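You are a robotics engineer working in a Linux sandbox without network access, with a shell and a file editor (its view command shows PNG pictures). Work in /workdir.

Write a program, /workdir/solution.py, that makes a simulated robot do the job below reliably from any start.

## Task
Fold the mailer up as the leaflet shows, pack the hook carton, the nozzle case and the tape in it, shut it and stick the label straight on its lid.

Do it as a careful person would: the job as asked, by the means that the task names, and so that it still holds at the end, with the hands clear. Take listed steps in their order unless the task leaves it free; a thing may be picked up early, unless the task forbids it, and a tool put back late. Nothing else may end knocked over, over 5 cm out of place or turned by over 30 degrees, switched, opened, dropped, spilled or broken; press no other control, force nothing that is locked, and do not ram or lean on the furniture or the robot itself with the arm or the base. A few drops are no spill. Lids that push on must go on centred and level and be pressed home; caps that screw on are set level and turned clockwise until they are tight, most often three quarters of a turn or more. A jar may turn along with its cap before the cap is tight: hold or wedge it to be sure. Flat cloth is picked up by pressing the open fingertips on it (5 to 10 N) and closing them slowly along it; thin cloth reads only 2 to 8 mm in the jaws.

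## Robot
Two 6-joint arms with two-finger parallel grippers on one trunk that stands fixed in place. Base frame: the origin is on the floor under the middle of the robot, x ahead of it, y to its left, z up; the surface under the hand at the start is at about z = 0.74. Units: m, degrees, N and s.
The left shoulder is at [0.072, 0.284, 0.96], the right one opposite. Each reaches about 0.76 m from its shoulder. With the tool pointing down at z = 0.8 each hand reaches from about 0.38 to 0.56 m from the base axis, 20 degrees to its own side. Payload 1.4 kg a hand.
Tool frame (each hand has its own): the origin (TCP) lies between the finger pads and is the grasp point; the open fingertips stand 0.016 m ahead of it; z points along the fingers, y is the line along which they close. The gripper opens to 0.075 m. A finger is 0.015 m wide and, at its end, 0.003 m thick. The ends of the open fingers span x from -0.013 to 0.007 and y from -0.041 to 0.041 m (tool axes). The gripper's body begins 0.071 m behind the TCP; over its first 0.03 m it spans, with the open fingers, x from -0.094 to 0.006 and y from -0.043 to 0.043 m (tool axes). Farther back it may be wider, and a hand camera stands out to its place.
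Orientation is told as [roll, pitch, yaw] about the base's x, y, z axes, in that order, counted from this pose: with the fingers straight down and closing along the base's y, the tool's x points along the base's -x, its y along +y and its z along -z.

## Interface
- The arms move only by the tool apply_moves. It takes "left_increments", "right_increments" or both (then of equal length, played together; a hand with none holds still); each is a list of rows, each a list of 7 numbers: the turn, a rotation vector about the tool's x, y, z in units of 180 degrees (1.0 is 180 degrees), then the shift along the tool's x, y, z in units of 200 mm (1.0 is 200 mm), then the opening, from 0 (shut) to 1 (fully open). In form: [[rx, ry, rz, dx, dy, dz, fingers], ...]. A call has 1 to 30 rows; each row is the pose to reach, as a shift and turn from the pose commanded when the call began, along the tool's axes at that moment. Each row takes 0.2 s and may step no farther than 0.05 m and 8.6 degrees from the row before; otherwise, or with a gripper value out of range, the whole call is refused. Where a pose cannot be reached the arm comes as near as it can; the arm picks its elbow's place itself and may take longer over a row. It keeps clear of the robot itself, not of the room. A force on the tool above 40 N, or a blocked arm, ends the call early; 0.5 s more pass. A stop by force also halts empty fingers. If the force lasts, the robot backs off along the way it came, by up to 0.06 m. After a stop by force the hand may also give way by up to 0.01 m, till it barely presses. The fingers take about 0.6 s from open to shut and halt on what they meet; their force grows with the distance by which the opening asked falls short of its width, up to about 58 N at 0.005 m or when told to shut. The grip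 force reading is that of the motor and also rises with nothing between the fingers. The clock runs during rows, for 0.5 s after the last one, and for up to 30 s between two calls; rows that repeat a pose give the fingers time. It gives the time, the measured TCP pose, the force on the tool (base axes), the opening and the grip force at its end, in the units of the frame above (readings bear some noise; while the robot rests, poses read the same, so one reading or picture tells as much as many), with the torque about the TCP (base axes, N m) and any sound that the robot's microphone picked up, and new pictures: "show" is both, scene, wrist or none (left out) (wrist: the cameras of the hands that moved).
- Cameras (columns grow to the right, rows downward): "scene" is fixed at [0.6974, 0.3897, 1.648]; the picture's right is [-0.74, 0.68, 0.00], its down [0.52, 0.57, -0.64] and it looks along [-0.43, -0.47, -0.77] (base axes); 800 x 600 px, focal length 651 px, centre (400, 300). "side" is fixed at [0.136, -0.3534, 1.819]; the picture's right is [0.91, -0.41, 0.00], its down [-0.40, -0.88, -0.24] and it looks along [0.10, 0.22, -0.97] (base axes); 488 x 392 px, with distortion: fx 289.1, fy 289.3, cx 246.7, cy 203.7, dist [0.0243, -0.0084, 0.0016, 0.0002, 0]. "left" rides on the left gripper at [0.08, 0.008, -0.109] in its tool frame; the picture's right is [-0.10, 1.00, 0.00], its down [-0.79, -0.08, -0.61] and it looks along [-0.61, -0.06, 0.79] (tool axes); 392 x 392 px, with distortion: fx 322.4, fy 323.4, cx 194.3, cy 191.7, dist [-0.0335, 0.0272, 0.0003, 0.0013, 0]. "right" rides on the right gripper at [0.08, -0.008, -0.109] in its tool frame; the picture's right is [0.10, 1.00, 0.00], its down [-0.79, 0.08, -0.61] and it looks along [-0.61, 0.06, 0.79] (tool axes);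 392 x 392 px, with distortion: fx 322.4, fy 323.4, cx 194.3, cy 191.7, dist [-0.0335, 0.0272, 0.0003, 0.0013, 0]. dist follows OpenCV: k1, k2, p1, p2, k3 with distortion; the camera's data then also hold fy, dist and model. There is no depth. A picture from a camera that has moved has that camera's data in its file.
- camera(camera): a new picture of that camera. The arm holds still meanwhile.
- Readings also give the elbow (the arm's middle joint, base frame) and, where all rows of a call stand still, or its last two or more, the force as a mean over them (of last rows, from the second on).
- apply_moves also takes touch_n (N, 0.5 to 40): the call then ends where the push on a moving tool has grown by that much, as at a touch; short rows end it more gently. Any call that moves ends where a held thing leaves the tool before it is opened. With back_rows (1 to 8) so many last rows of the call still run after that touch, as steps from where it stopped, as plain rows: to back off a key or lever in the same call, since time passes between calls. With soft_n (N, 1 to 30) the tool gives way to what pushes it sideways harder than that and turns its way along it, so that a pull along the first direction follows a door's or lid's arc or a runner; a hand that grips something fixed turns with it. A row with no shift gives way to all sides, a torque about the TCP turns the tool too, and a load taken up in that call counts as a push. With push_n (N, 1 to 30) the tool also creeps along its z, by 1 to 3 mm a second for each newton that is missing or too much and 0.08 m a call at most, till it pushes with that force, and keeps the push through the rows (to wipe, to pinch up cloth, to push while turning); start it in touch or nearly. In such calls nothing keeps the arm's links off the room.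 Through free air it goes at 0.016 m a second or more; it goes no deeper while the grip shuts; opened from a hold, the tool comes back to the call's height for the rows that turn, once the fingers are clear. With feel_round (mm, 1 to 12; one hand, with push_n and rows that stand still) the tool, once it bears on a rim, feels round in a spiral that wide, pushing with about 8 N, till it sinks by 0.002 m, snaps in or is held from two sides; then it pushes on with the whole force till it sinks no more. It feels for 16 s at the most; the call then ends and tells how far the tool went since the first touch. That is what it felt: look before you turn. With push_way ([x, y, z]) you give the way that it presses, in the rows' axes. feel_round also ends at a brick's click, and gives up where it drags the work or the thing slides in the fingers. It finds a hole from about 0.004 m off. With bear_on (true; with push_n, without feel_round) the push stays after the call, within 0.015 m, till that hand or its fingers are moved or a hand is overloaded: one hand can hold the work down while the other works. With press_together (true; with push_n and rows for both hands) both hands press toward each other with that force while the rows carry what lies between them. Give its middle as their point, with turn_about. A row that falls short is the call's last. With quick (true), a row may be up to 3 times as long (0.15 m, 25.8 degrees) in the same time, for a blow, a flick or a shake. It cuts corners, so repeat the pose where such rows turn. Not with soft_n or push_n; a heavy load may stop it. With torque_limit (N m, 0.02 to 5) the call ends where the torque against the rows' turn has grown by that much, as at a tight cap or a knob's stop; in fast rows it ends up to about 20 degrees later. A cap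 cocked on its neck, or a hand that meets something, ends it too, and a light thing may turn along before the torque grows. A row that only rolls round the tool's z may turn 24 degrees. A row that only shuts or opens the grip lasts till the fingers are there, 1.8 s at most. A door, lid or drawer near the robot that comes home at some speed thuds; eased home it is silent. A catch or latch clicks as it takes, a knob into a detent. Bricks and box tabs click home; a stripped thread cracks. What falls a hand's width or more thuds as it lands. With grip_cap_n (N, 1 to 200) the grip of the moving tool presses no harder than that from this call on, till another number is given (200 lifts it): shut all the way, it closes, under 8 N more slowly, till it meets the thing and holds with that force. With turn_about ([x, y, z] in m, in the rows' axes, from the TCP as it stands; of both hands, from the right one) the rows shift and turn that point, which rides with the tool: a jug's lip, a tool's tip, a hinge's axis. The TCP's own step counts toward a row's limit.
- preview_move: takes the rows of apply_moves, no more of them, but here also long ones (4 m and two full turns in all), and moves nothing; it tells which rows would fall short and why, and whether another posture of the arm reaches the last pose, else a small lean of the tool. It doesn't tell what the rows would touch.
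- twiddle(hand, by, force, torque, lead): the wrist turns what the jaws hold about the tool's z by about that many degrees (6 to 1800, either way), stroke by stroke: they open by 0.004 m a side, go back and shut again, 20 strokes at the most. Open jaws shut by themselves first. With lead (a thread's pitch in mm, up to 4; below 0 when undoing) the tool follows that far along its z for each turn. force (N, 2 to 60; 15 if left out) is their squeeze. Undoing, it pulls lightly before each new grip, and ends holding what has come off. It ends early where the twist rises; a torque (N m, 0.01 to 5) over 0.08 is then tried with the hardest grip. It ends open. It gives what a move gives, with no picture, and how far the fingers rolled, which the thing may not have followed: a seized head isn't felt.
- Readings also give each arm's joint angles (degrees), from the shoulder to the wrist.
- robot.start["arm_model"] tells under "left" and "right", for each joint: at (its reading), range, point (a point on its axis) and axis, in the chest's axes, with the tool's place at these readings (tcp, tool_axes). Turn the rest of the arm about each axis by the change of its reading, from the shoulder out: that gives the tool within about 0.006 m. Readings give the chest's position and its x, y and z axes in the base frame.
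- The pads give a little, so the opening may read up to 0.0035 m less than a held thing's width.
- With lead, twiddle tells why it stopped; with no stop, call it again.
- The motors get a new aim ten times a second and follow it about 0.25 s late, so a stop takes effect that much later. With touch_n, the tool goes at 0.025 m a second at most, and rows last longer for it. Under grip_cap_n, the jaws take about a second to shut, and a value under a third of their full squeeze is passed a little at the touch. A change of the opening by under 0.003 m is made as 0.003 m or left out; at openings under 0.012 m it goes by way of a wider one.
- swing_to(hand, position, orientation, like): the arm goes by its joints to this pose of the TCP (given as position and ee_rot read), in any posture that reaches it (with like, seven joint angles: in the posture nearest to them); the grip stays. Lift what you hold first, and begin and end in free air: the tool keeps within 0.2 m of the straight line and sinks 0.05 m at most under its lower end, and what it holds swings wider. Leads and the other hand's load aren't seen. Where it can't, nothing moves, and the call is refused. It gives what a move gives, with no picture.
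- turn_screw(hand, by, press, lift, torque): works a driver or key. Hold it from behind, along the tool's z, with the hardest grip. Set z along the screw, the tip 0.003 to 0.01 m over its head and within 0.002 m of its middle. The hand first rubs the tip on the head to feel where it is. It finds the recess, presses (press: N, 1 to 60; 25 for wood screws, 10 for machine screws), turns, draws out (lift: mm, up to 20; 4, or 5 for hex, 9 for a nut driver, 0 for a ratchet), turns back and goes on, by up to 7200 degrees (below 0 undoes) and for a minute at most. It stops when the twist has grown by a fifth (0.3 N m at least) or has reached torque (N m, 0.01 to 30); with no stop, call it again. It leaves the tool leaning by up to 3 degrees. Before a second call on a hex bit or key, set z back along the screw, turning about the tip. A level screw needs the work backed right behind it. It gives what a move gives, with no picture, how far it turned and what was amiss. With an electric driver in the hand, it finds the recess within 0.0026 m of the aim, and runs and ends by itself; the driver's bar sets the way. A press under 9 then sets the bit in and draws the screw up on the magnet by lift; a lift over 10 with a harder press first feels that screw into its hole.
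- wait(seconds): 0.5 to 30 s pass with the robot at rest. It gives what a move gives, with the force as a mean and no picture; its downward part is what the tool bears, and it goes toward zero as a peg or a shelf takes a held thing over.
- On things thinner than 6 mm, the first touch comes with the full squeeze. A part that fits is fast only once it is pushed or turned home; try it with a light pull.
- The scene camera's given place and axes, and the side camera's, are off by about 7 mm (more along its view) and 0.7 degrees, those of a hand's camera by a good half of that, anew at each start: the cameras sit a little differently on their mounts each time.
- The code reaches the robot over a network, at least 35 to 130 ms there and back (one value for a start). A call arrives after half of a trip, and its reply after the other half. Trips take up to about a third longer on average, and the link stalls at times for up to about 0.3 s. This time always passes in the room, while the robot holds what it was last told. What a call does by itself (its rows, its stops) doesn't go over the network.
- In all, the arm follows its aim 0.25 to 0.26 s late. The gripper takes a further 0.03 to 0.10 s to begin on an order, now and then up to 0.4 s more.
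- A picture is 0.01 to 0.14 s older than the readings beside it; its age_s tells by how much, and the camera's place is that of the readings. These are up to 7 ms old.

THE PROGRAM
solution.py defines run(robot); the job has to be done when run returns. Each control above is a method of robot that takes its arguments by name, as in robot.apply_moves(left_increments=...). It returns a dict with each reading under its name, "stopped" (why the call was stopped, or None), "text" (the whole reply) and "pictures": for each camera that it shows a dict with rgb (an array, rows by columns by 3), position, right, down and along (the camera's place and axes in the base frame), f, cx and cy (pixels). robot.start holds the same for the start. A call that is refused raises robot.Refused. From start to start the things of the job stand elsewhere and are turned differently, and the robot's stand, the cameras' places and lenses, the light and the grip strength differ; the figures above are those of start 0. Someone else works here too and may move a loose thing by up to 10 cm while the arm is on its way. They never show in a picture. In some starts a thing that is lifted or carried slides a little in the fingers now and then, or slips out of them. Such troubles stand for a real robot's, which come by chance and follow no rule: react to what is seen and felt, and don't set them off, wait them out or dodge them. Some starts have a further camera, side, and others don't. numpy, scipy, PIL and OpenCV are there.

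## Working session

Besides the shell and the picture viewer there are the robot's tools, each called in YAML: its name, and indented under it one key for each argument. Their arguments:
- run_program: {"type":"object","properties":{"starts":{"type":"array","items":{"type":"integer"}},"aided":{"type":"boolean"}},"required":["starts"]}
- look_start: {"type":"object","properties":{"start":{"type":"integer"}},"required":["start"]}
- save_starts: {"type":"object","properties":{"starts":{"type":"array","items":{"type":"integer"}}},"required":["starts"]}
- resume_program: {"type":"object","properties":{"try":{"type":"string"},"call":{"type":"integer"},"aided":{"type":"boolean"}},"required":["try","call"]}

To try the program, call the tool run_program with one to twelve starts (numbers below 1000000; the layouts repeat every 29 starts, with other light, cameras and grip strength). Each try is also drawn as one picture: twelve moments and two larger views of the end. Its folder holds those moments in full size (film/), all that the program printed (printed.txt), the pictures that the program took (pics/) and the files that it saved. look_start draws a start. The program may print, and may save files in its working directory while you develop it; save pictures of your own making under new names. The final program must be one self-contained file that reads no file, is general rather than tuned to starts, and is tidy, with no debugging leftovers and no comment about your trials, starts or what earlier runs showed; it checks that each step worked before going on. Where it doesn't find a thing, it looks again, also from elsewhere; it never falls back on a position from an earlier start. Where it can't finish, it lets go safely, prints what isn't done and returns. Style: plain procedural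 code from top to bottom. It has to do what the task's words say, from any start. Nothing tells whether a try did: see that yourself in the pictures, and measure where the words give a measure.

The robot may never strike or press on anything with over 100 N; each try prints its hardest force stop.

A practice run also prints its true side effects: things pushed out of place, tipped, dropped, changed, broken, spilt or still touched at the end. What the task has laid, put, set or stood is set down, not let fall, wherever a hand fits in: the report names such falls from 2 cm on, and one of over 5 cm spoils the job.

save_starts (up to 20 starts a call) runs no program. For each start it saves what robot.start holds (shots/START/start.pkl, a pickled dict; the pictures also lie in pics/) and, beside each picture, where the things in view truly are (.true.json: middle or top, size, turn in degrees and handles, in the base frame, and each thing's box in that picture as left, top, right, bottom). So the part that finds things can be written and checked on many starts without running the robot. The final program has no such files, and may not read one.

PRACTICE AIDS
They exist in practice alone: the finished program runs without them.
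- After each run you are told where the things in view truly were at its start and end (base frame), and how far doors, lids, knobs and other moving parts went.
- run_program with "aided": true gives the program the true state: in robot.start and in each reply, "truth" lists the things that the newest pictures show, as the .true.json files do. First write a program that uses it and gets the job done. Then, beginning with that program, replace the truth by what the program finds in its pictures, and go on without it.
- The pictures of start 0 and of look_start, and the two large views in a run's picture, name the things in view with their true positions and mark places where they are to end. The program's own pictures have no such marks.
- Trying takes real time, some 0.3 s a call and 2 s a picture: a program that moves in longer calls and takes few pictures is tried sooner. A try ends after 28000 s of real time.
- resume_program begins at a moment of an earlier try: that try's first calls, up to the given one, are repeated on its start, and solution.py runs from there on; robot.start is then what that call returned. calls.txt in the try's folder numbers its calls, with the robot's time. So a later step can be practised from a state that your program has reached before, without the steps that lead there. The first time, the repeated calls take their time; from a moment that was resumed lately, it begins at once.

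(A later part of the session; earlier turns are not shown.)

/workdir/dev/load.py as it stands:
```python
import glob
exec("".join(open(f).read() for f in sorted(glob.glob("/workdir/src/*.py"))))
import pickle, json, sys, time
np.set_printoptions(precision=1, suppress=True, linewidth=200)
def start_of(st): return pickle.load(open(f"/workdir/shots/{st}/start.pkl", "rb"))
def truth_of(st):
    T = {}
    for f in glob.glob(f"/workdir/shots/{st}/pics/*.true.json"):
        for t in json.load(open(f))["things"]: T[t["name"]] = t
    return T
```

```bash
cd /workdir && ls -la . src dev && cat mk.sh && cat src/a_base.py
```

```text
.:
total 72
drwxr-xr-x 10 agent agent  4096 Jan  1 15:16 .
drwxr-xr-x 22 root  root   4096 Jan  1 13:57 ..
drwxr-xr-x  2 agent agent  4096 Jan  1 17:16 __pycache__
drwxr-xr-x  2 agent agent  4096 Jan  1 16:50 dev
-rwxr-xr-x  1 agent agent   117 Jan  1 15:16 mk.sh
drwxr-xr-x  2 agent agent  4096 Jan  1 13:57 pics
drwxr-xr-x 26 agent agent  4096 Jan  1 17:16 runs
drwxr-xr-x 31 agent agent  4096 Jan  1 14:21 shots
-rw-r--r--  1 agent agent 26975 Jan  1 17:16 solution.py
drwxr-xr-x  2 agent agent  4096 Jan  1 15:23 src
drwxr-xr-x  3 agent agent  4096 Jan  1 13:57 start0
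drwxr-xr-x  2 agent agent  4096 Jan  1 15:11 v

dev:
total 76
drwxr-xr-x  2 agent agent 4096 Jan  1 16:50 .
drwxr-xr-x 10 agent agent 4096 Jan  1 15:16 ..
-rw-r--r--  1 agent agent 2499 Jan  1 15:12 cal0.py
-rw-r--r--  1 agent agent 2761 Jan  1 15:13 cal1.py
-rw-r--r--  1 agent agent 3581 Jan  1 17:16 devlib.py
-rw-r--r--  1 agent agent 1699 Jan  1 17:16 e1.py
-rw-r--r--  1 agent agent 1999 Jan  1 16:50 e_back.py
-rw-r--r--  1 agent agent 4697 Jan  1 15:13 fit0.py
-rw-r--r--  1 agent agent 1080 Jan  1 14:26 kin.py
-rw-r--r--  1 agent agent  521 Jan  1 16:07 lay.py
-rw-r--r--  1 agent agent 4192 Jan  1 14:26 lib0.py
-rw-r--r--  1 agent agent  438 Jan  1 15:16 load.py
-rw-r--r--  1 agent agent 1224 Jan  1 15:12 refine.py
-rw-r--r--  1 agent agent 1382 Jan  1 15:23 show.py
-rw-r--r--  1 agent agent  757 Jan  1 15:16 t1.py
-rw-r--r--  1 agent agent 1551 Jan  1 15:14 tips.py
-rw-r--r--  1 agent agent 1465 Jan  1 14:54 vis0.py

src:
total 36
drwxr-xr-x  2 agent agent  4096 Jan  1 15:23 .
drwxr-xr-x 10 agent agent  4096 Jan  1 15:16 ..
-rw-r--r--  1 agent agent  7392 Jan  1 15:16 a_base.py
-rw-r--r--  1 agent agent 12931 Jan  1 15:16 b_cam.py
-rw-r--r--  1 agent agent  1372 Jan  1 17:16 c_frame.py
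#!/bin/bash
cd /workdir; cat src/*.py dev/devlib.py ${1:-dev/e1.py} > solution.py; python3 -m py_compile solution.py
"""Fold a roll-end mailer, pack three things in it, shut it and label it.

Lengths are in metres unless a name or comment says mm; angles are in degrees.
The mailer's frame has its origin on the table under the middle of the base panel,
u toward the lid, v to the left and z up.
"""
from collections import namedtuple
from types import SimpleNamespace

import cv2
import numpy as np
from scipy.ndimage import map_coordinates
from scipy.optimize import least_squares
from scipy.spatial.transform import Rotation

HANDS = ("left", "right")
SIGN = {"left": 1, "right": -1}
OTHER = {"left": "right", "right": "left"}
TABLE = 0.74
JAW = 0.075
X, Y, Z = np.eye(3)
DOWN = np.diag([-1.0, 1.0, -1.0])
TIP = np.array([0.0, 0.0, 0.016])
LIMITS = np.array([[-148, 173], [-88, 118], [25, 175], [-88, 88], [2, 178], [-118, 118]], float)
UPPER_ARM, FOREARM, WRIST_LINK = 0.264, (0.245, 0.06), 0.074
WRIST = np.array([-0.044, 0.0, -0.1663])

S = SimpleNamespace()


class Failed(Exception):
    """A step that did not work and cannot be made good."""


# ---------------------------------------------------------------- geometry

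def turn(axis, degrees):
    """Rotation matrix about a unit axis."""
    return cv2.Rodrigues(np.asarray(axis, float) * np.radians(degrees))[0]


def turn_of(R):
    """Rotation vector of a matrix, in degrees."""
    return Rotation.from_matrix(R).as_rotvec(degrees=True)


def unit(v):
    return np.asarray(v, float) / np.linalg.norm(v)


def from_angles(angles):
    return Rotation.from_euler("xyz", angles, degrees=True).as_matrix() @ DOWN


# ---------------------------------------------------------------- arms

def joints(hand, p, R):
    """Joint angles for a tool pose, or None beyond the arm's length."""
    s = SIGN[hand]
    wrist = p + R @ WRIST - [0.06, 0.3 * s, 0.96]
    heading = np.arctan2(wrist[1], wrist[0])
    out = np.array([np.cos(heading), np.sin(heading), 0.0])
    across = np.array([-out[1], out[0], 0.0])
    pitch = np.arctan2(R[:, 2] @ out, R[2, 2]) % (2 * np.pi)
    link = np.sin(pitch) * out + np.cos(pitch) * Z
    hinge = np.cos(pitch) * -out + np.sin(pitch) * Z
    end = wrist - WRIST_LINK * link
    r, h, fore = end @ out - 0.02, end[2], np.hypot(*FOREARM)
    cosine = (r * r + h * h - UPPER_ARM ** 2 - fore ** 2) / (2 * UPPER_ARM * fore)
    if abs(cosine) > 1:
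        return None
    bend = np.arccos(cosine)
    shoulder = np.arctan2(r, h) - np.arctan2(fore * np.sin(bend), UPPER_ARM + fore * np.cos(bend))
    elbow = bend + np.arctan2(FOREARM[1], FOREARM[0])
    lean = np.pi / 2 + s * np.arcsin(np.clip(R[:, 2] @ across, -1, 1))
    roll = s * np.arctan2(-R[:, 1] @ hinge, -R[:, 0] @ hinge)
    return np.degrees([-s * heading, shoulder, elbow, pitch - shoulder - elbow, lean, roll])


def tool_pose(hand, q):
    s = SIGN[hand]
    R = turn(Z, -s * q[0])
    p = np.array([0.06, 0.3 * s, 0.96]) + 0.02 * R[:, 0]
    R = R @ turn(Y, q[1])
    p = p + UPPER_ARM * R[:, 2]
    R = R @ turn(Y, q[2])
    p = p + R @ [-FOREARM[1], 0, FOREARM[0]]
    R = R @ turn(Y, q[3])
    p = p + WRIST_LINK * R[:, 2]
    R = R @ turn(X, -s * (q[4] - 90)) @ turn(Z, -s * q[5])
    return p - R @ WRIST, R


def room(hand, p, R):
    """Degrees left to the nearest joint limit at this pose."""
    q = joints(hand, p, R)
    return -90.0 if q is None else min((q - LIMITS[:, 0]).min(), (LIMITS[:, 1] - q).min())


def true_pose(hand, p, R, errors=None):
    """Where the tool really is when the motors read this pose.

    The errors are six joint offsets, a shift of the arm's foot (mm) and the sag of two joints.
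    """
    e = S.errors[hand] if errors is None else errors
    q = joints(hand, p, R)
    if q is None:
        return p, R
    q = q + e[:6]
    q[2] += e[9] * np.sin(np.radians(q[1] + q[2]))
    q[3] += e[10] * np.sin(np.radians(q[1] + q[2] + q[3]))
    p, R = tool_pose(hand, q)
    return p + e[6:9] / 1000, R


def read_pose(hand, p, R):
    """The pose to command so that the tool really gets to this one."""
    aim_p, aim_R = p, R
    for _ in range(3):
        got_p, got_R = true_pose(hand, aim_p, aim_R)
        aim_p, aim_R = aim_p + p - got_p, R @ got_R.T @ aim_R
    return aim_p, Rotation.from_matrix(aim_R).as_matrix()


def reading(hand):
    return np.array(S.last[hand + "_position"]), from_angles(S.last[hand + "_ee_rot"])


def where(hand):
    """The true pose of the TCP now."""
    return true_pose(hand, *reading(hand))


def aim(hand):
    """The true pose that the hand was last sent to."""
    return true_pose(hand, *S.command[hand])


def rows_between(ways, step, swing):
    """Cut each hand's list of (place, axes, opening) into equally many short rows."""
    rows = {hand: [] for hand in ways}
    now = {hand: aim(hand) for hand in ways}
    for index in range(max(len(way) for way in ways.values())):
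        goal = {hand: way[min(index, len(way) - 1)] for hand, way in ways.items()}
        shift = {hand: goal[hand][0] - now[hand][0] for hand in ways}
        spin = {hand: turn_of(goal[hand][1] @ now[hand][1].T) for hand in ways}
        count = max(max(np.linalg.norm(shift[h]) / step, np.linalg.norm(spin[h]) / swing) for h in ways)
        count = max(1, int(np.ceil(count - 0.01)))
        for hand in ways:
            for part in np.arange(1, count + 1) / count:
                pose = now[hand][0] + part * shift[hand], turn(spin[hand], part) @ now[hand][1]
                rows[hand].append((*read_pose(hand, *pose), goal[hand][2]))
            now[hand] = goal[hand][:2]
    return rows


def move(ways, step=0.035, swing=7.5, rest=0, **options):
    """Take one or both hands through their waypoints; False if they stopped or fell short."""
    rows = rows_between(ways, step, swing)
    for hand in rows:
        rows[hand] += rows[hand][-1:] * rest
    for first in range(0, len(next(iter(rows.values()))), 30):
        increments = {}
        for hand in rows:
            p0, R0 = S.command[hand]
            increments[hand + "_increments"] = [
                [*(turn_of(R0.T @ R) / 180), *(R0.T @ (p - p0) / 0.2), float(np.clip(opening / JAW, 0, 1))]
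                for p, R, opening in rows[hand][first:first + 30]]
        S.last = S.robot.apply_moves(**increments, **options)
        fell_short = False
        for hand in rows:
            p, R, S.opening[hand] = rows[hand][first:first + 30][-1]
            short = hand + " hand out of reach" in S.last["text"]
            S.command[hand] = reading(hand) if S.last["stopped"] or short else (p, R)
            fell_short |= short
        if S.last["stopped"] or fell_short:
            return False
    return True


def go(hand, p, R, opening=None, **options):
    return move({hand: [(p, R, S.opening[hand] if opening is None else opening)]}, **options)


def park_pose(hand):
    return np.array([0.29, 0.38 * SIGN[hand], 0.97]), DOWN, S.opening[hand]


def begin(robot):
    S.robot, S.last = robot, robot.start
    S.command = {hand: reading(hand) for hand in HANDS}
    S.opening = {hand: S.last[hand + "_opening"] for hand in HANDS}
    S.errors = {hand: np.zeros(17) for hand in HANDS}
    S.fixed = {name: camera_of(picture) for name, picture in robot.start["pictures"].items() if name not in HANDS}
    S.mount = {}
    for hand in HANDS:
        camera, (p, R) = camera_of(robot.start["pictures"][hand]), reading(hand)
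        S.mount[hand] = camera._replace(p=R.T @ (camera.p - p), R=R.T @ camera.R)
```

```bash
cd /workdir && cat src/b_cam.py src/c_frame.py
```

```text
# ---------------------------------------------------------------- cameras

Camera = namedtuple("Camera", "p R focal centre dist")
View = namedtuple("View", "name camera rgb")


def camera_of(picture):
    axes = Rotation.from_matrix(np.column_stack([picture[k] for k in ("right", "down", "along")])).as_matrix()
    return Camera(np.array(picture["position"], float), axes,
                  np.array([picture["f"], picture.get("fy", picture["f"])]),
                  np.array([picture["cx"], picture["cy"]]), np.array(picture.get("dist", np.zeros(5)), float))


def nudged(camera, change):
    """The camera shifted (mm) and turned (degrees) along its parent's axes."""
    return camera._replace(p=camera.p + change[:3] / 1000, R=turn(change[3:], 1) @ camera.R)


def hand_camera(hand, read, errors=None):
    e = S.errors[hand] if errors is None else errors
    p, R = true_pose(hand, *read, e)
    mount = nudged(S.mount[hand], e[11:])
    return mount._replace(p=p + R @ mount.p, R=R @ mount.R)


def project(camera, points):
    """Pixels of points; those behind the camera or far outside its view land off the picture."""
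    local = (points - camera.p) @ camera.R
    depth = np.maximum(local[..., 2], 1e-3)
    x, y = np.clip(local[..., 0] / depth, -1.5, 1.5), np.clip(local[..., 1] / depth, -1.5, 1.5)
    k1, k2, p1, p2, k3 = camera.dist
    r2 = x * x + y * y
    gain = 1 + r2 * (k1 + r2 * (k2 + r2 * k3))
    bent = np.stack([x * gain + 2 * p1 * x * y + p2 * (r2 + 2 * x * x),
                     y * gain + p1 * (r2 + 2 * y * y) + 2 * p2 * x * y], -1)
    return bent * camera.focal + camera.centre


def look(name):
    rgb = S.robot.camera(camera=name)["pictures"][name]["rgb"]
    return View(name, hand_camera(name, reading(name)) if name in HANDS else S.fixed[name], rgb)


def top_view(view, centre, z, half, cell):
    """The picture laid onto a level plane: rows run along x, columns along y. Also where it has data."""
    steps = np.arange(-round(half / cell), round(half / cell) + 1) * cell
    x, y = np.meshgrid(centre[0] + steps, centre[1] + steps, indexing="ij")
    pixels = project(view.camera, np.stack([x, y, np.full_like(x, z)], -1)).astype(np.float32)
    seen = ((pixels >= 0) & (pixels <= np.array(view.rgb.shape[1::-1]) - 1)).all(-1)
    return cv2.remap(view.rgb, pixels[..., 0], pixels[..., 1], cv2.INTER_LINEAR).astype(np.float32), seen


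# ---------------------------------------------------------------- the flat blank

BOARD = 0.003
# Left half of the blank's outline (u, v in mm), in runs that have card on their right.
OUTLINE = [
    [(-118.5, 11), (-118.5, 89)],
    [(-116.5, 91), (-114.8, 115.3), (-100.6, 139.5), (-60, 139.5)],
    [(-55.1, 143), (-55.1, 158)],
    [(-51.2, 160), (-47.8, 227.3), (-42, 227.3)],
    [(-14, 227.3), (14, 227.3)],
    [(42, 227.3), (47.8, 227.3), (51.2, 160)],
    [(55.1, 158), (55.1, 143)],
    [(60, 139.5), (100.6, 139.5), (114.8, 115.3), (115.7, 104)],
    [(127.4, 102.8), (135.4, 113.6), (148.6, 126.4), (165.3, 138), (196.8, 138), (216.5, 84)],
    [(226, 77.5), (263, 77.5), (272.6, 74.4), (279.5, 67.4), (282.8, 58), (282.8, 0)]]
SLOTS = [[(17, 84.5), (39, 84.5)], [(39, 89), (17, 89)], [(-39, 84.5), (-17, 84.5)], [(-17, 89), (-39, 89)]]


def frame_of(pose):
    """Origin and axes of the mailer from its x, y and yaw."""
    return np.array([pose[0], pose[1], TABLE]), turn(Z, pose[2])


def outline_points(pose):
    """Points along the flat blank's upper edge, and the way out of the card at each."""
    points, normals = [], []
    for line in OUTLINE + SLOTS:
        for a, b in zip(np.array(line[:-1], float), np.array(line[1:], float)):
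            length, along = np.linalg.norm(b - a), unit(b - a)
            count = max(1, int((length - 3) / 4))
            for distance in 1.5 + (length - 3) * (np.arange(count) + 0.5) / count:
                for mirror in ([1, 1, 1], [1, -1, 1]):
                    points.append(np.r_[(a + distance * along) / 1000, BOARD] * mirror)
                    normals.append(np.r_[-along[1], along[0], 0] * mirror)
    origin, axes = frame_of(pose)
    return np.array(points) @ axes.T + origin, np.array(normals) @ axes.T


def find_blank(views):
    """Rough x, y and yaw of the blank, by sliding its shape over the card-coloured part of the table."""
    cell, half, centre = 0.005, 0.7, (0.4, 0.0)
    votes = 0
    for view in views:
        rgb, seen = top_view(view, centre, TABLE, half, cell)
        warmth, bright = np.log((rgb[..., 0] + 5) / (rgb[..., 2] + 5)), rgb.mean(-1)
        lit = seen & (bright > 70)
        warmth -= np.percentile(warmth[lit], 25)
        votes = votes + (lit & (warmth > 0.25) & (warmth < 0.9)) * 1.0 - (lit & (warmth < 0.18) & (bright < 215))
    side = np.array([corner for line in OUTLINE for corner in line]) / 1000
    shape = np.vstack([side, side[::-1] * [1, -1]])
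    best = (-np.inf, None)
    for yaw in range(-60, 61, 2):
        inside = np.zeros((131, 131), np.uint8)
        cv2.fillPoly(inside, [np.int32((shape @ turn(Z, yaw)[:2, :2].T / cell + 65)[:, ::-1] * 16)], 1, shift=4)
        rim = cv2.dilate(inside, np.ones((11, 11), np.uint8)) - inside
        score = cv2.filter2D(np.float32(votes), -1, np.float32(inside) - 1.5 * rim, borderType=cv2.BORDER_CONSTANT)
        row, column = np.unravel_index(score.argmax(), score.shape)
        if score.max() / inside.sum() > best[0]:
            best = (score.max() / inside.sum(), np.r_[centre + np.array([row, column]) * cell - half, yaw])
    return best


def fit_outline(view, pose, reach=40):
    """The camera's true place that puts the blank's outline on its edges in the picture.

    Gives the camera, the covariance of its place (mm, degrees) and how many edge points agree.
    """
    smooth = cv2.GaussianBlur(np.float32(view.rgb), (0, 0), 0.7)
    warmth, bright = smooth[..., 0] - smooth[..., 2], smooth.mean(-1)
    points, normals = outline_points(pose)
    change = np.zeros(6)
    for span in [r for r in (40, 25, 15, 8, 5, 3, 3) if r <= reach]:
        camera = nudged(view.camera, change)
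        pixels = project(camera, points)
        along = project(camera, points + 0.001 * np.cross(normals, Z)) - pixels
        out = np.c_[-along[:, 1], along[:, 0]] / (np.linalg.norm(along, axis=1, keepdims=True) + 1e-9)
        out *= np.sign(((project(camera, points + 0.001 * normals) - pixels) * out).sum(1, keepdims=True))
        offsets = np.arange(-span - 3, span + 3.01, 0.5)
        line = (pixels[:, None] + offsets[:, None] * out[:, None])[..., ::-1].transpose(2, 0, 1)
        warm, light = (map_coordinates(layer, line, order=1, cval=np.nan) for layer in (warmth, bright))
        drop = np.nan_to_num((warm[:, 4:-8] - warm[:, 8:-4]) * (light[:, 12:] > 70) * (light[:, :-12] > 90))
        shift, strength = peak(drop, offsets[6:-6])
        found = strength > 15
        if found.sum() < 20:
            return view.camera, None, 0
        edge = (pixels + shift[:, None] * out)[found]

        def misses(x):
            return ((project(nudged(view.camera, x), points[found]) - edge) * out[found]).sum(1)

        prior = np.diag([1 / 20 ** 2] * 3 + [1 / 6 ** 2] * 3) * max(1, span / 3) ** 3
        change, covariance = robust_steps(misses, change, prior, max(0.5, span / 5))
    return nudged(view.camera, change), covariance, int((np.abs(misses(change)) < 0.7).sum())


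def peak(profiles, offsets):
    """Place and height of each row's highest value; no height where that lies at an end."""
    rows, top = np.arange(len(profiles)), profiles.argmax(1)
    inner = np.clip(top, 1, profiles.shape[1] - 2)
    before, height, after = (profiles[rows, inner + k] for k in (-1, 0, 1))
    fraction = np.clip(0.5 * (before - after) / np.minimum(before + after - 2 * height, -1e-6), -1, 1)
    return offsets[inner] + fraction * (offsets[1] - offsets[0]), height * (top == inner)


def robust_steps(misses, x, prior, scale, count=4):
    """Gauss-Newton steps that give little weight to misses far over the scale."""
    for _ in range(count):
        miss = misses(x)
        slopes = np.column_stack([(misses(x + 0.01 * e) - miss) / 0.01 for e in np.eye(len(x))])
        weight = 1 / (1 + (miss / scale) ** 2)
        normal = slopes.T @ (weight[:, None] * slopes) + prior
        x = x - np.linalg.solve(normal, slopes.T @ (weight * miss) + prior @ x)
    return x, np.linalg.inv(normal)


# ---------------------------------------------------------------- calibration

FINGERTIPS = np.array([[0.006, -0.039, 0.016], [0.006, 0.039, 0.016]])
ERROR_SIZES = np.array([2] * 6 + [6] * 3 + [0.7] * 2 + [4] * 3 + [0.7] * 3, float)


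def fingertip_pixels(hand, views):
    """The ends of the open fingers: they stay dark while the background changes."""
    lightest = np.sort([np.float32(view.rgb).mean(-1) for view in views], 0)[-len(views) // 3]
    tips = []
    for guess in project(S.mount[hand], FINGERTIPS):
        left, top = np.int32(guess) - 40
        patch = cv2.resize(lightest[top:top + 85, left:left + 80], None, fx=4, fy=4, interpolation=cv2.INTER_CUBIC)
        dark = patch < (np.percentile(patch, 3) + np.median(patch[:100])) / 2
        _, labels, boxes, _ = cv2.connectedComponentsWithStats(np.uint8(dark))
        finger = 1 + boxes[1:, cv2.CC_STAT_AREA].argmax()
        end = boxes[finger, cv2.CC_STAT_TOP]
        tips.append([left + (np.where(labels[end + 8] == finger)[0].mean() + 0.5) / 4 - 0.5, top + end / 4 - 0.5])
    return np.array(tips)


def viewing_poses(hand, pose):
    """Tool poses of many kinds from which the hand's camera sees much of the blank."""
    s, (origin, axes) = SIGN[hand], frame_of(pose)
    poses = []
    for u, v, yaw, ahead, inward in [
            (50, 70, -15, 0, 0), (60, 30, 20, -25, 0), (30, 60, 45, 15, 10), (80, 60, 60, -10, 30), (20, 20, 85, 0, 0),
            (40, 60, 90, 30, -5), (60, 90, 115, -10, -10), (70, 20, 110, 10, 35), (40, 100, 55, 5, -20)]:
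        R = axes @ turn(Y, -ahead) @ turn(X, -s * inward) @ turn(Z, -s * yaw) @ DOWN
        target = origin + axes @ [u / 1000, s * v / 1000, 0]
        toward_shoulder = unit([0.06, 0.3 * s, TABLE] - target)
        sight = R @ [-0.5, 0, 0.866]
        for retreat in np.arange(0, 0.16, 0.02):
            camera = target + retreat * toward_shoulder + sight * 0.25 / sight[2]
            p = camera - R @ S.mount[hand].p
            if room(hand, p, R) > 5 and camera[0] > 0.2 and p[2] > TABLE + 0.09:
                poses.append((p, R))
                break
    return poses


def survey(hand, pose):
    """Look at the blank from all round; for each view the reading and the camera's place in the mailer's frame."""
    origin, axes = frame_of(pose)
    views, sightings = [], []
    for p, R in viewing_poses(hand, pose):
        go(hand, p, R, JAW, step=0.045, rest=1)
        views.append(look(hand))
        camera, covariance, count = fit_outline(views[-1], pose)
        if count >= 50:
            spread = np.kron(np.eye(2), axes)
            covariance = spread.T @ covariance @ spread * 0.3 + np.diag([1.0] * 3 + [0.04] * 3)
            sightings.append((reading(hand), axes.T @ (camera.p - origin), axes.T @ camera.R,
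                              np.linalg.cholesky(np.linalg.inv(covariance)).T))
    if len(sightings) < 4:
        raise Failed("the mailer is not seen well enough by the %s hand" % hand)
    return sightings, fingertip_pixels(hand, views)


def calibrate(pose, surveys):
    """Set both arms' errors from their surveys, and give the mailer's pose in the frame that they then share."""
    def misses(x):
        origin, axes = frame_of(pose + x[:3] * [0.001, 0.001, 1])
        parts = [x[:3] / [15, 15, 2]]
        for hand, errors in zip(HANDS, x[3:].reshape(2, -1)):
            sightings, tips = surveys[hand]
            parts += [errors / ERROR_SIZES, (project(nudged(S.mount[hand], errors[11:]), FINGERTIPS) - tips).ravel() / 0.5]
            for read, p, R, weight in sightings:
                camera = hand_camera(hand, read, errors)
                parts.append(weight @ np.r_[(axes.T @ (camera.p - origin) - p) * 1000, turn_of(axes.T @ camera.R @ R.T)])
        return np.concatenate(parts)

    fit = least_squares(misses, np.zeros(37), loss="soft_l1", f_scale=2.0, diff_step=None, max_nfev=25)
    S.errors = dict(zip(HANDS, fit.x[3:].reshape(2, -1)))
    return pose + fit.x[:3] * [0.001, 0.001, 1]


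def find_mailer():
    """Find the blank and use it as the target that calibrates the arms and the fixed cameras."""
    move({hand: [park_pose(hand)] for hand in HANDS}, step=0.045)
    views = [look(name) for name in S.fixed]
    score, pose = find_blank(views)
    surveys = {}
    for hand in HANDS:
        surveys[hand] = survey(hand, pose)
        go(hand, *park_pose(hand), step=0.045)
    S.pose = calibrate(pose, surveys)
    for view in views:
        camera, _, count = fit_outline(view, S.pose, reach=15)
        if count >= 80:
            S.fixed[view.name] = camera


# ---------------------------------------------------------------- poses in the mailer's frame

def stance(yaw=0.0, ahead=0.0, out=0.0):
    """Axes of the left tool in the mailer's frame.

    From pointing down with the camera toward the robot, it is turned about the vertical (90 puts the camera
    inward), leans outward and then points so far ahead.
    """
    return turn(Y, -ahead) @ turn(X, -out) @ turn(Z, yaw) @ DOWN


def at(hand, point, axes, opening=0.0, finger=0):
    """Waypoint that puts the fingertips (or with finger 1 or -1, that one's pad) at a point.

    Point and opening are in mm. All is told as for the left hand and mirrored for the right.
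    """
    origin, frame = frame_of(S.pose)
    mirror = np.diag([1, SIGN[hand], 1])
    p = (np.array(point) - finger * opening / 2 * axes[:, 1]) / 1000 - axes @ TIP
    return origin + frame @ mirror @ p, frame @ mirror @ axes @ mirror, opening / 1000


def trace(hand, way, **options):
    """Take the fingertips along waypoints, each given as for at()."""
    return move({hand: [at(hand, *stop) for stop in way]}, **options)


def polar(angle, along, above=0.0):
    """Level distance from a crease and height of a point on a panel that is folded up by this angle."""
    c, s = np.cos(np.radians(angle)), np.sin(np.radians(angle))
    return along * c - above * s, 1.5 + along * s + above * c
```

```bash
cd /workdir && cat dev/devlib.py dev/e1.py dev/show.py; cat runs/025*/printed.txt | tail -40
```

```text
# ---------------------------------------------------------------- dev only
import pickle, time, os
np.set_printoptions(precision=1, suppress=True, linewidth=200)
LOG = []
_T0 = time.time()
_look0 = look
def look(name):
    r = S.robot.camera(camera=name)
    v = View(name, hand_camera(name, reading(name)) if name in HANDS else S.fixed[name], r["pictures"][name]["rgb"])
    S.truth = r.get("truth")
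    LOG.append(dict(tag=getattr(S, "tag", ""), name=name, cam=tuple(v.camera), rgb=v.rgb, truth=S.truth, t=S.last["t"], hands={h: (*where(h), S.last[h + "_opening"]) for h in HANDS}, pose=getattr(S, "pose", None), folds=dict(getattr(S, "folds", {}))))
    return v
def dump():
    pickle.dump(LOG, open("log.pkl", "wb"))
class Counting:
    def __init__(self, robot, n=0): self.r = robot; self.n = n; self.start = robot.start
    def __getattr__(self, k):
        f = getattr(self.r, k)
        if k == "Refused": return f
        def g(**kw):
            self.n += 1
            return f(**kw)
        return g
def checkpoint(name):
    d = {k: v for k, v in vars(S).items() if k != "robot"}
    d["last"] = {k: v for k, v in d["last"].items() if k != "pictures"}
    d["fixed"] = {k: tuple(v) for k, v in S.fixed.items()}; d["mount"] = {k: tuple(v) for k, v in S.mount.items()}
    d["calls"] = S.robot.n
    pickle.dump(d, open(f"ck_{name}.pkl", "wb"))
    print("CK", name, "call", S.robot.n, "t", S.last["t"], "wall %.0f" % (time.time() - _T0))
def restore(robot, path):
    vars(S).update(pickle.load(open(path, "rb")))
    S.fixed = {k: Camera(*v) for k, v in S.fixed.items()}; S.mount = {k: Camera(*v) for k, v in S.mount.items()}
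    S.robot = Counting(robot, S.calls)
def local(p):
    o, A = frame_of(S.pose)
    return A.T @ (p - o) * 1000
def rep(tag, *hands):
    o, A = frame_of(S.pose)
    for h in hands or HANDS:
        p, R = where(h); pa, Ra = aim(h)
        print(tag, h[0], "tip", local(p + R @ TIP), "lag", A.T @ (p + R @ TIP - pa - Ra @ TIP) * 1000, "rot", A.T @ turn_of(R @ Ra.T), "F", A.T @ S.last[h + "_ft_force"], "op %.1f" % (S.last[h + "_opening"] * 1000), S.last["stopped"] or "", *[l for l in S.last["text"].split("\n") if "reach" in l or "sound" in l or "click" in l])
def angles(tag, *cams):
    S.tag = tag; T = {}
    for c in cams or ("scene",):
        look(c)
        T.update({t["name"]: t for t in S.truth or []})
    m = T.get("mailer")
    short = lambda n: "".join(w[0] for w in n.split()[1:]).upper()
    print(tag, "TRUE", m and (np.round(np.array(m["centre"]) * 1000), m["yaw"] + 90, m["tilt"]), " ".join("%s=%.0f" % (short(n), t["now"]) for n, t in sorted(T.items()) if "now" in t and abs(t["now"]) > 1))
    return T
def tell(tag, *hands):
    T = {t["name"]: t for t in S.last.get("truth") or []}
    m = T.get("mailer")
    short = lambda n: "".join(w[0] for w in n.split()[1:]).upper()
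    print(tag, "t%.0f" % S.last["t"], m and ((local(np.array(m["centre"]))[:2]), "%.0f" % (m["yaw"] + 90 - S.pose[2]), m["tilt"]), " ".join("%s=%.0f" % (short(n), t["now"]) for n, t in sorted(T.items()) if "now" in t and abs(t["now"]) > 1))
    for h in hands: rep("   ", h)
    return T
_move0 = move
def move(ways, **kw):
    for h, way in ways.items():
        r = [round(room(h, *read_pose(h, *w[:2]))) for w in way]
        if min(r) < 3: print("ROOM", h, r)
    ok = _move0(ways, **kw)
    if not ok: print("SHORT", S.last["stopped"], [l for l in S.last["text"].split("\n") if "reach" in l])
    for l in S.last["text"].split("\n"):
        if any(k in l for k in ("sound", "click", "heard", "thud")): print("SOUND", l)
    return ok
def hold(hand, u, v, axes, opening=0):
    trace(hand, [((u, v, 70), axes, opening), ((u, v, 14), axes, opening)])
    trace(hand, [((u, v, -1), axes, opening)], step=0.006)
def run(robot):
    restore(robot, "/workdir/runs/007_start28/ck_cal.pkl")
    look("scene")
    hold("left", 75, 55, stance(-90, 5, 20), 0)
    R = stance(0, -8, 4); e = 139.5
    w = lambda v, z: ((82, v, z), R, 75, 1)
    trace("right", [w(e + 3, 60), w(e + 3, 12)])
    trace("right", [w(e + 3, -2)], step=0.005)
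    trace("right", [w(e - 11, -0.5)], step=0.005)
    trace("right", [w(90 + polar(a, 49.5)[0] - 9, polar(a, 49.5)[1] + 1) for a in (10, 20, 30, 40, 50)], step=0.006); tell("lift", "right")
    R = stance(0, 0, 55)
    trace("right", [w(155, 38)]); tell("off")
    trace("left", [((75, 55, 25), stance(-90, 5, 20))])
    hold("left", -35, 45, stance(-90, 12, 15))
    def arc(a, r, v):
        d, z = polar(a, r, -3.5)
        return (54 + d, v, max(2, z)), R
    trace("right", [((88, 155, 25), R), ((88, 148, 3), R)])
    trace("right", [arc(0, 34, 128), arc(5, 34, 115), arc(5, 34, 98)], step=0.008); tell("under", "right"); look("right"); look("scene")
    checkpoint("a")
    for way in ([(15, 34, 96), (25, 34, 92)], [(30, 35, 84), (40, 35, 84)], [(50, 35, 84), (60, 35, 84)], [(70, 38, 84), (80, 42, 82), (90, 46, 78)], [(100, 50, 75), (110, 52, 75), (120, 52, 75)], [(130, 52, 75), (140, 52, 75)], [(150, 52, 75), (160, 52, 75)]):
        trace("right", [arc(*x) for x in way], step=0.012); look("scene"); tell("a%d" % way[-1][0], "right")
    trace("right", [arc(a, 52, 75) for a in range(160, 89, -10)] + [((90, 170, 40), R)], step=0.015); look("scene"); tell("off")
    checkpoint("b")
    dump()
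import sys, pickle, cv2, numpy as np, glob
run = sorted(glob.glob(f"/workdir/runs/{sys.argv[1]}*"))[-1]
L = pickle.load(open(run + "/log.pkl", "rb"))
if len(sys.argv) == 2:
    print([(i, e["tag"], e["name"]) for i, e in enumerate(L)]); sys.exit()
idx = eval("list(" + sys.argv[2] + ")") if sys.argv[2] != "all" else range(len(L))
size = int(sys.argv[3]) if len(sys.argv) > 3 else 392
cols = int(sys.argv[4]) if len(sys.argv) > 4 else 4
sys.path.insert(0, "/workdir/dev"); exec(open("/workdir/dev/load.py").read())
ims = []
for i in idx:
    e = L[i]; im = e["rgb"][..., ::-1]
    if e["name"] in ("scene", "side"):
        cam = Camera(*e["cam"]); c = np.array([e["pose"][0] + 0.02, e["pose"][1], 0.8]); q = project(cam, c)
        r = cam.focal[0] * 0.22 / np.linalg.norm(c - cam.p)
        M = np.array([[size / 2 / r, 0, size / 2 - q[0] * size / 2 / r], [0, size / 2 / r, size / 2 - q[1] * size / 2 / r]])
        im = cv2.warpAffine(im, M, (size, size), flags=cv2.INTER_CUBIC)
    else: im = cv2.resize(im[::-1, ::-1], (size, size), interpolation=cv2.INTER_CUBIC)
    im = np.ascontiguousarray(im); cv2.putText(im, f"{i % len(L)} {e['tag']} {e['name']}", (3, 14), 0, 0.5, (0, 0, 255), 1); ims.append(im)
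while len(ims) % cols and len(ims) > cols: ims.append(ims[0] * 0)
cv2.imwrite("/workdir/v/a.png", np.vstack([np.hstack(ims[i:i + cols]) for i in range(0, len(ims), cols)]))
lift t52 (array([ 7.6, -1.5]), '-0', 0) 
    r tip [ 83.7 -76.4  43.9] lag [ 1.3 -1.   0.9] rot [-0.2 -0.3  0.2] F [ 1.6 -0.1  0.2] op 75.0 
off t54 (array([ 7.6, -1.5]), '-0', 0) 
under t62 (array([13.6, 11.1]), '7', 0) 
    r tip [ 106.  -109.1    2.2] lag [ 17.8 -11.1   0.2] rot [-1.4 -4.3 -1.1] F [  7.3 -16.1   8.6] op 0.0 
CK a call 47 t 61.7 wall 37
a25 t63 (array([13.8, 13. ]), '7', 0) 
    r tip [ 107.4 -106.1    3.6] lag [ 21.2 -14.1  -9.1] rot [-3.8 -6.  -0.9] F [  7.5 -12.5   1.5] op 0.0 
a40 t64 (array([14.8, 14. ]), '8', 0) 
    r tip [ 85.3 -84.8  18.5] lag [ 2.3 -0.8 -2.8] rot [-0.9 -0.7 -0. ] F [ 4.2 -0.  -3.7] op 0.0 
a60 t65 (array([14.8, 14. ]), '8', 0) 
    r tip [ 74.4 -84.9  28. ] lag [-0.1 -0.9 -2.1] rot [-0.4 -0.1 -0. ] F [ 1.8 -1.2 -2. ] op 0.0 
a90 t66 (array([14.8, 14. ]), '8', 0) 
    r tip [ 57.3 -78.6  46.3] lag [-0.2 -0.6 -1.2] rot [-0.2  0.1  0.1] F [ 2.8 -0.1 -2.4] op 0.0 
a120 t68 (array([14.8, 14. ]), '8', 0) 
    r tip [ 31.4 -73.9  47.9] lag [ 0.4  1.1 -0.3] rot [-0.1  0.2  0.3] F [ 2.3 -0.8 -1.5] op 0.0 
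a140 t69 (array([14.8, 14. ]), '8', 0) 
    r tip [ 16.9 -75.1  38.4] lag [ 0.5 -0.1  0.8] rot [0.  0.1 0.3] F [1.7 0.1 0.5] op 0.0 
a160 t70 (array([14.8, 14. ]), '8', 0) 
    r tip [  6.2 -74.3  24.3] lag [-0.1  0.7  1.8] rot [0.1 0.  0.3] F [-0.5 -0.5  1.4] op 0.0 
off t74 (array([14.8, 14. ]), '8', 0) 
CK b call 63 t 73.6 wall 62
```

View /workdir/start0/pics/000_scene.png

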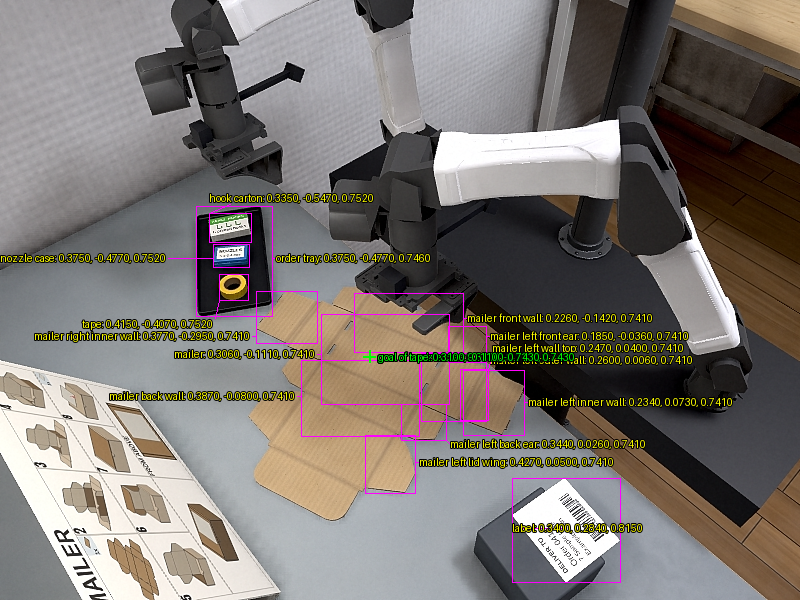

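```bash
cd /workdir && ls v runs runs/025* shots/28 shots/28/pics; python3 - <<'E'
import json
d=json.load(open('shots/28/pics/000_scene.true.json'))
for t in (d if isinstance(d,list) else d.get('things',d)): print(t)
E
```

```text
runs:
003_start28
004_start10
005_start28
006_start28
006_start3
007_start28
008_start28
009_start28
010_start28
011_start28
012_start28
013_start28
014_start28
015_start28
016_start28
017_start28
018_start28
019_start28
020_start28
021_start28
022_start28
023_start28
024_start28
025_start28

runs/025_start28:
calls.txt
ck_a.pkl
ck_b.pkl
film
film.png
log.pkl
pics
printed.txt
solution.py

shots/28:
pics
start.pkl

shots/28/pics:
000_left.json
000_left.png
000_left.true.json
000_right.json
000_right.png
000_right.true.json
000_scene.json
000_scene.png
000_scene.true.json
000_side.json
000_side.png
000_side.true.json

v:
a.png
cal_006_start28.pkl
cal_006_start3.pkl
m0.png
m1.png
m2.png
{'name': 'mailer', 'centre': [0.33, 0.002, 0.741], 'size': [0.186, 0.108, 0.003], 'yaw': -86.0, 'tilt': 0, 'foot_top_z': [0.74, 0.743], 'box': [317, 294, 428, 383]}
{'name': 'hook carton', 'centre': [0.574, -0.285, 0.752], 'size': [0.075, 0.048, 0.016], 'yaw': -83.0, 'tilt': 0, 'foot_top_z': [0.744, 0.76], 'box': [155, 251, 200, 294]}
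{'name': 'mailer inside', 'top': [0.334, 0.002, 0.743], 'size': [0.142, 0.081], 'yaw': -86.0}
{'name': 'nozzle case', 'centre': [0.494, -0.289, 0.752], 'size': [0.062, 0.04, 0.016], 'yaw': -93.0, 'tilt': 0, 'foot_top_z': [0.744, 0.76], 'box': [202, 236, 234, 270]}
{'name': 'tape', 'centre': [0.414, -0.293, 0.752], 'size': [0.049, 0.049, 0.016], 'yaw': 93.0, 'tilt': 0, 'foot_top_z': [0.744, 0.76], 'box': [242, 222, 269, 247]}
{'name': 'label', 'centre': [0.349, 0.374, 0.815], 'size': [0.1, 0.091, 0.0], 'yaw': -88.0, 'tilt': 0, 'foot_top_z': [0.814, 0.816], 'box': [448, 455, 547, 555]}
{'name': 'mailer left outer wall', 'centre': [0.321, 0.127, 0.741], 'moves': 'turns', 'axis': [1.0, 0.07, 0.0], 'pivot': [0.323, 0.095, 0.741], 'now': -0.0, 'shut_open': [90.0, 0.0], 'box': [376, 349, 453, 413]}
{'name': 'mailer left wall top', 'centre': [0.319, 0.163, 0.741], 'moves': 'turns', 'axis': [1.0, 0.07, 0.0], 'pivot': [0.319, 0.16, 0.741], 'now': 0.0, 'shut_open': [90.0, 0.0], 'box': [401, 378, 453, 414]}
{'name': 'mailer left back ear', 'centre': [0.407, 0.121, 0.741], 'handles': [[0.402, 0.139, 0.741]], 'moves': 'turns', 'axis': [1.0, 0.07, 0.0], 'pivot': [0.411, 0.097, 0.741], 'now': 0.0, 'shut_open': [90.0, 0.0], 'box': [343, 382, 389, 419]}
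{'name': 'mailer left front ear', 'centre': [0.237, 0.109, 0.741], 'handles': [[0.24, 0.128, 0.741]], 'moves': 'turns', 'axis': [1.0, 0.07, 0.0], 'pivot': [0.237, 0.085, 0.741], 'now': -0.0, 'shut_open': [90.0, 0.0], 'box': [429, 330, 467, 367]}
{'name': 'mailer left inner wall', 'centre': [0.316, 0.198, 0.741], 'handles': [[0.315, 0.222, 0.741]], 'moves': 'turns', 'axis': [1.0, 0.07, 0.0], 'pivot': [0.318, 0.166, 0.741], 'now': 0.0, 'shut_open': [90.0, 0.0], 'box': [403, 380, 477, 444]}
{'name': 'mailer back wall', 'centre': [0.416, 0.007, 0.741], 'moves': 'turns', 'axis': [0.07, -1.0, 0.0], 'pivot': [0.384, 0.005, 0.741], 'now': -0.0, 'shut_open': [90.0, 0.0], 'box': [285, 308, 375, 402]}
{'name': 'mailer front wall', 'centre': [0.244, -0.004, 0.741], 'moves': 'turns', 'axis': [-0.07, 1.0, 0.0], 'pivot': [0.276, -0.002, 0.741], 'now': 0.0, 'shut_open': [90.0, 0.0], 'box': [380, 292, 457, 348]}
{'name': 'mailer left lid wing', 'centre': [0.494, 0.119, 0.741], 'handles': [[0.502, 0.144, 0.741]], 'moves': 'turns', 'axis': [1.0, 0.07, 0.0], 'pivot': [0.494, 0.095, 0.741], 'now': 0.0, 'shut_open': [90.0, 0.0], 'box': [286, 399, 341, 453]}
{'name': 'mailer lid', 'centre': [0.501, 0.013, 0.741], 'moves': 'turns', 'axis': [0.07, -1.0, 0.0], 'pivot': [0.448, 0.01, 0.741], 'now': -0.0, 'shut_open': [90.0, 0.0], 'box': [234, 329, 339, 435]}
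{'name': 'mailer right outer wall', 'centre': [0.338, -0.124, 0.741], 'moves': 'turns', 'axis': [-1.0, -0.07, 0.0], 'pivot': [0.336, -0.092, 0.741], 'now': -0.0, 'shut_open': [90.0, 0.0], 'box': [297, 274, 336, 307]}
```

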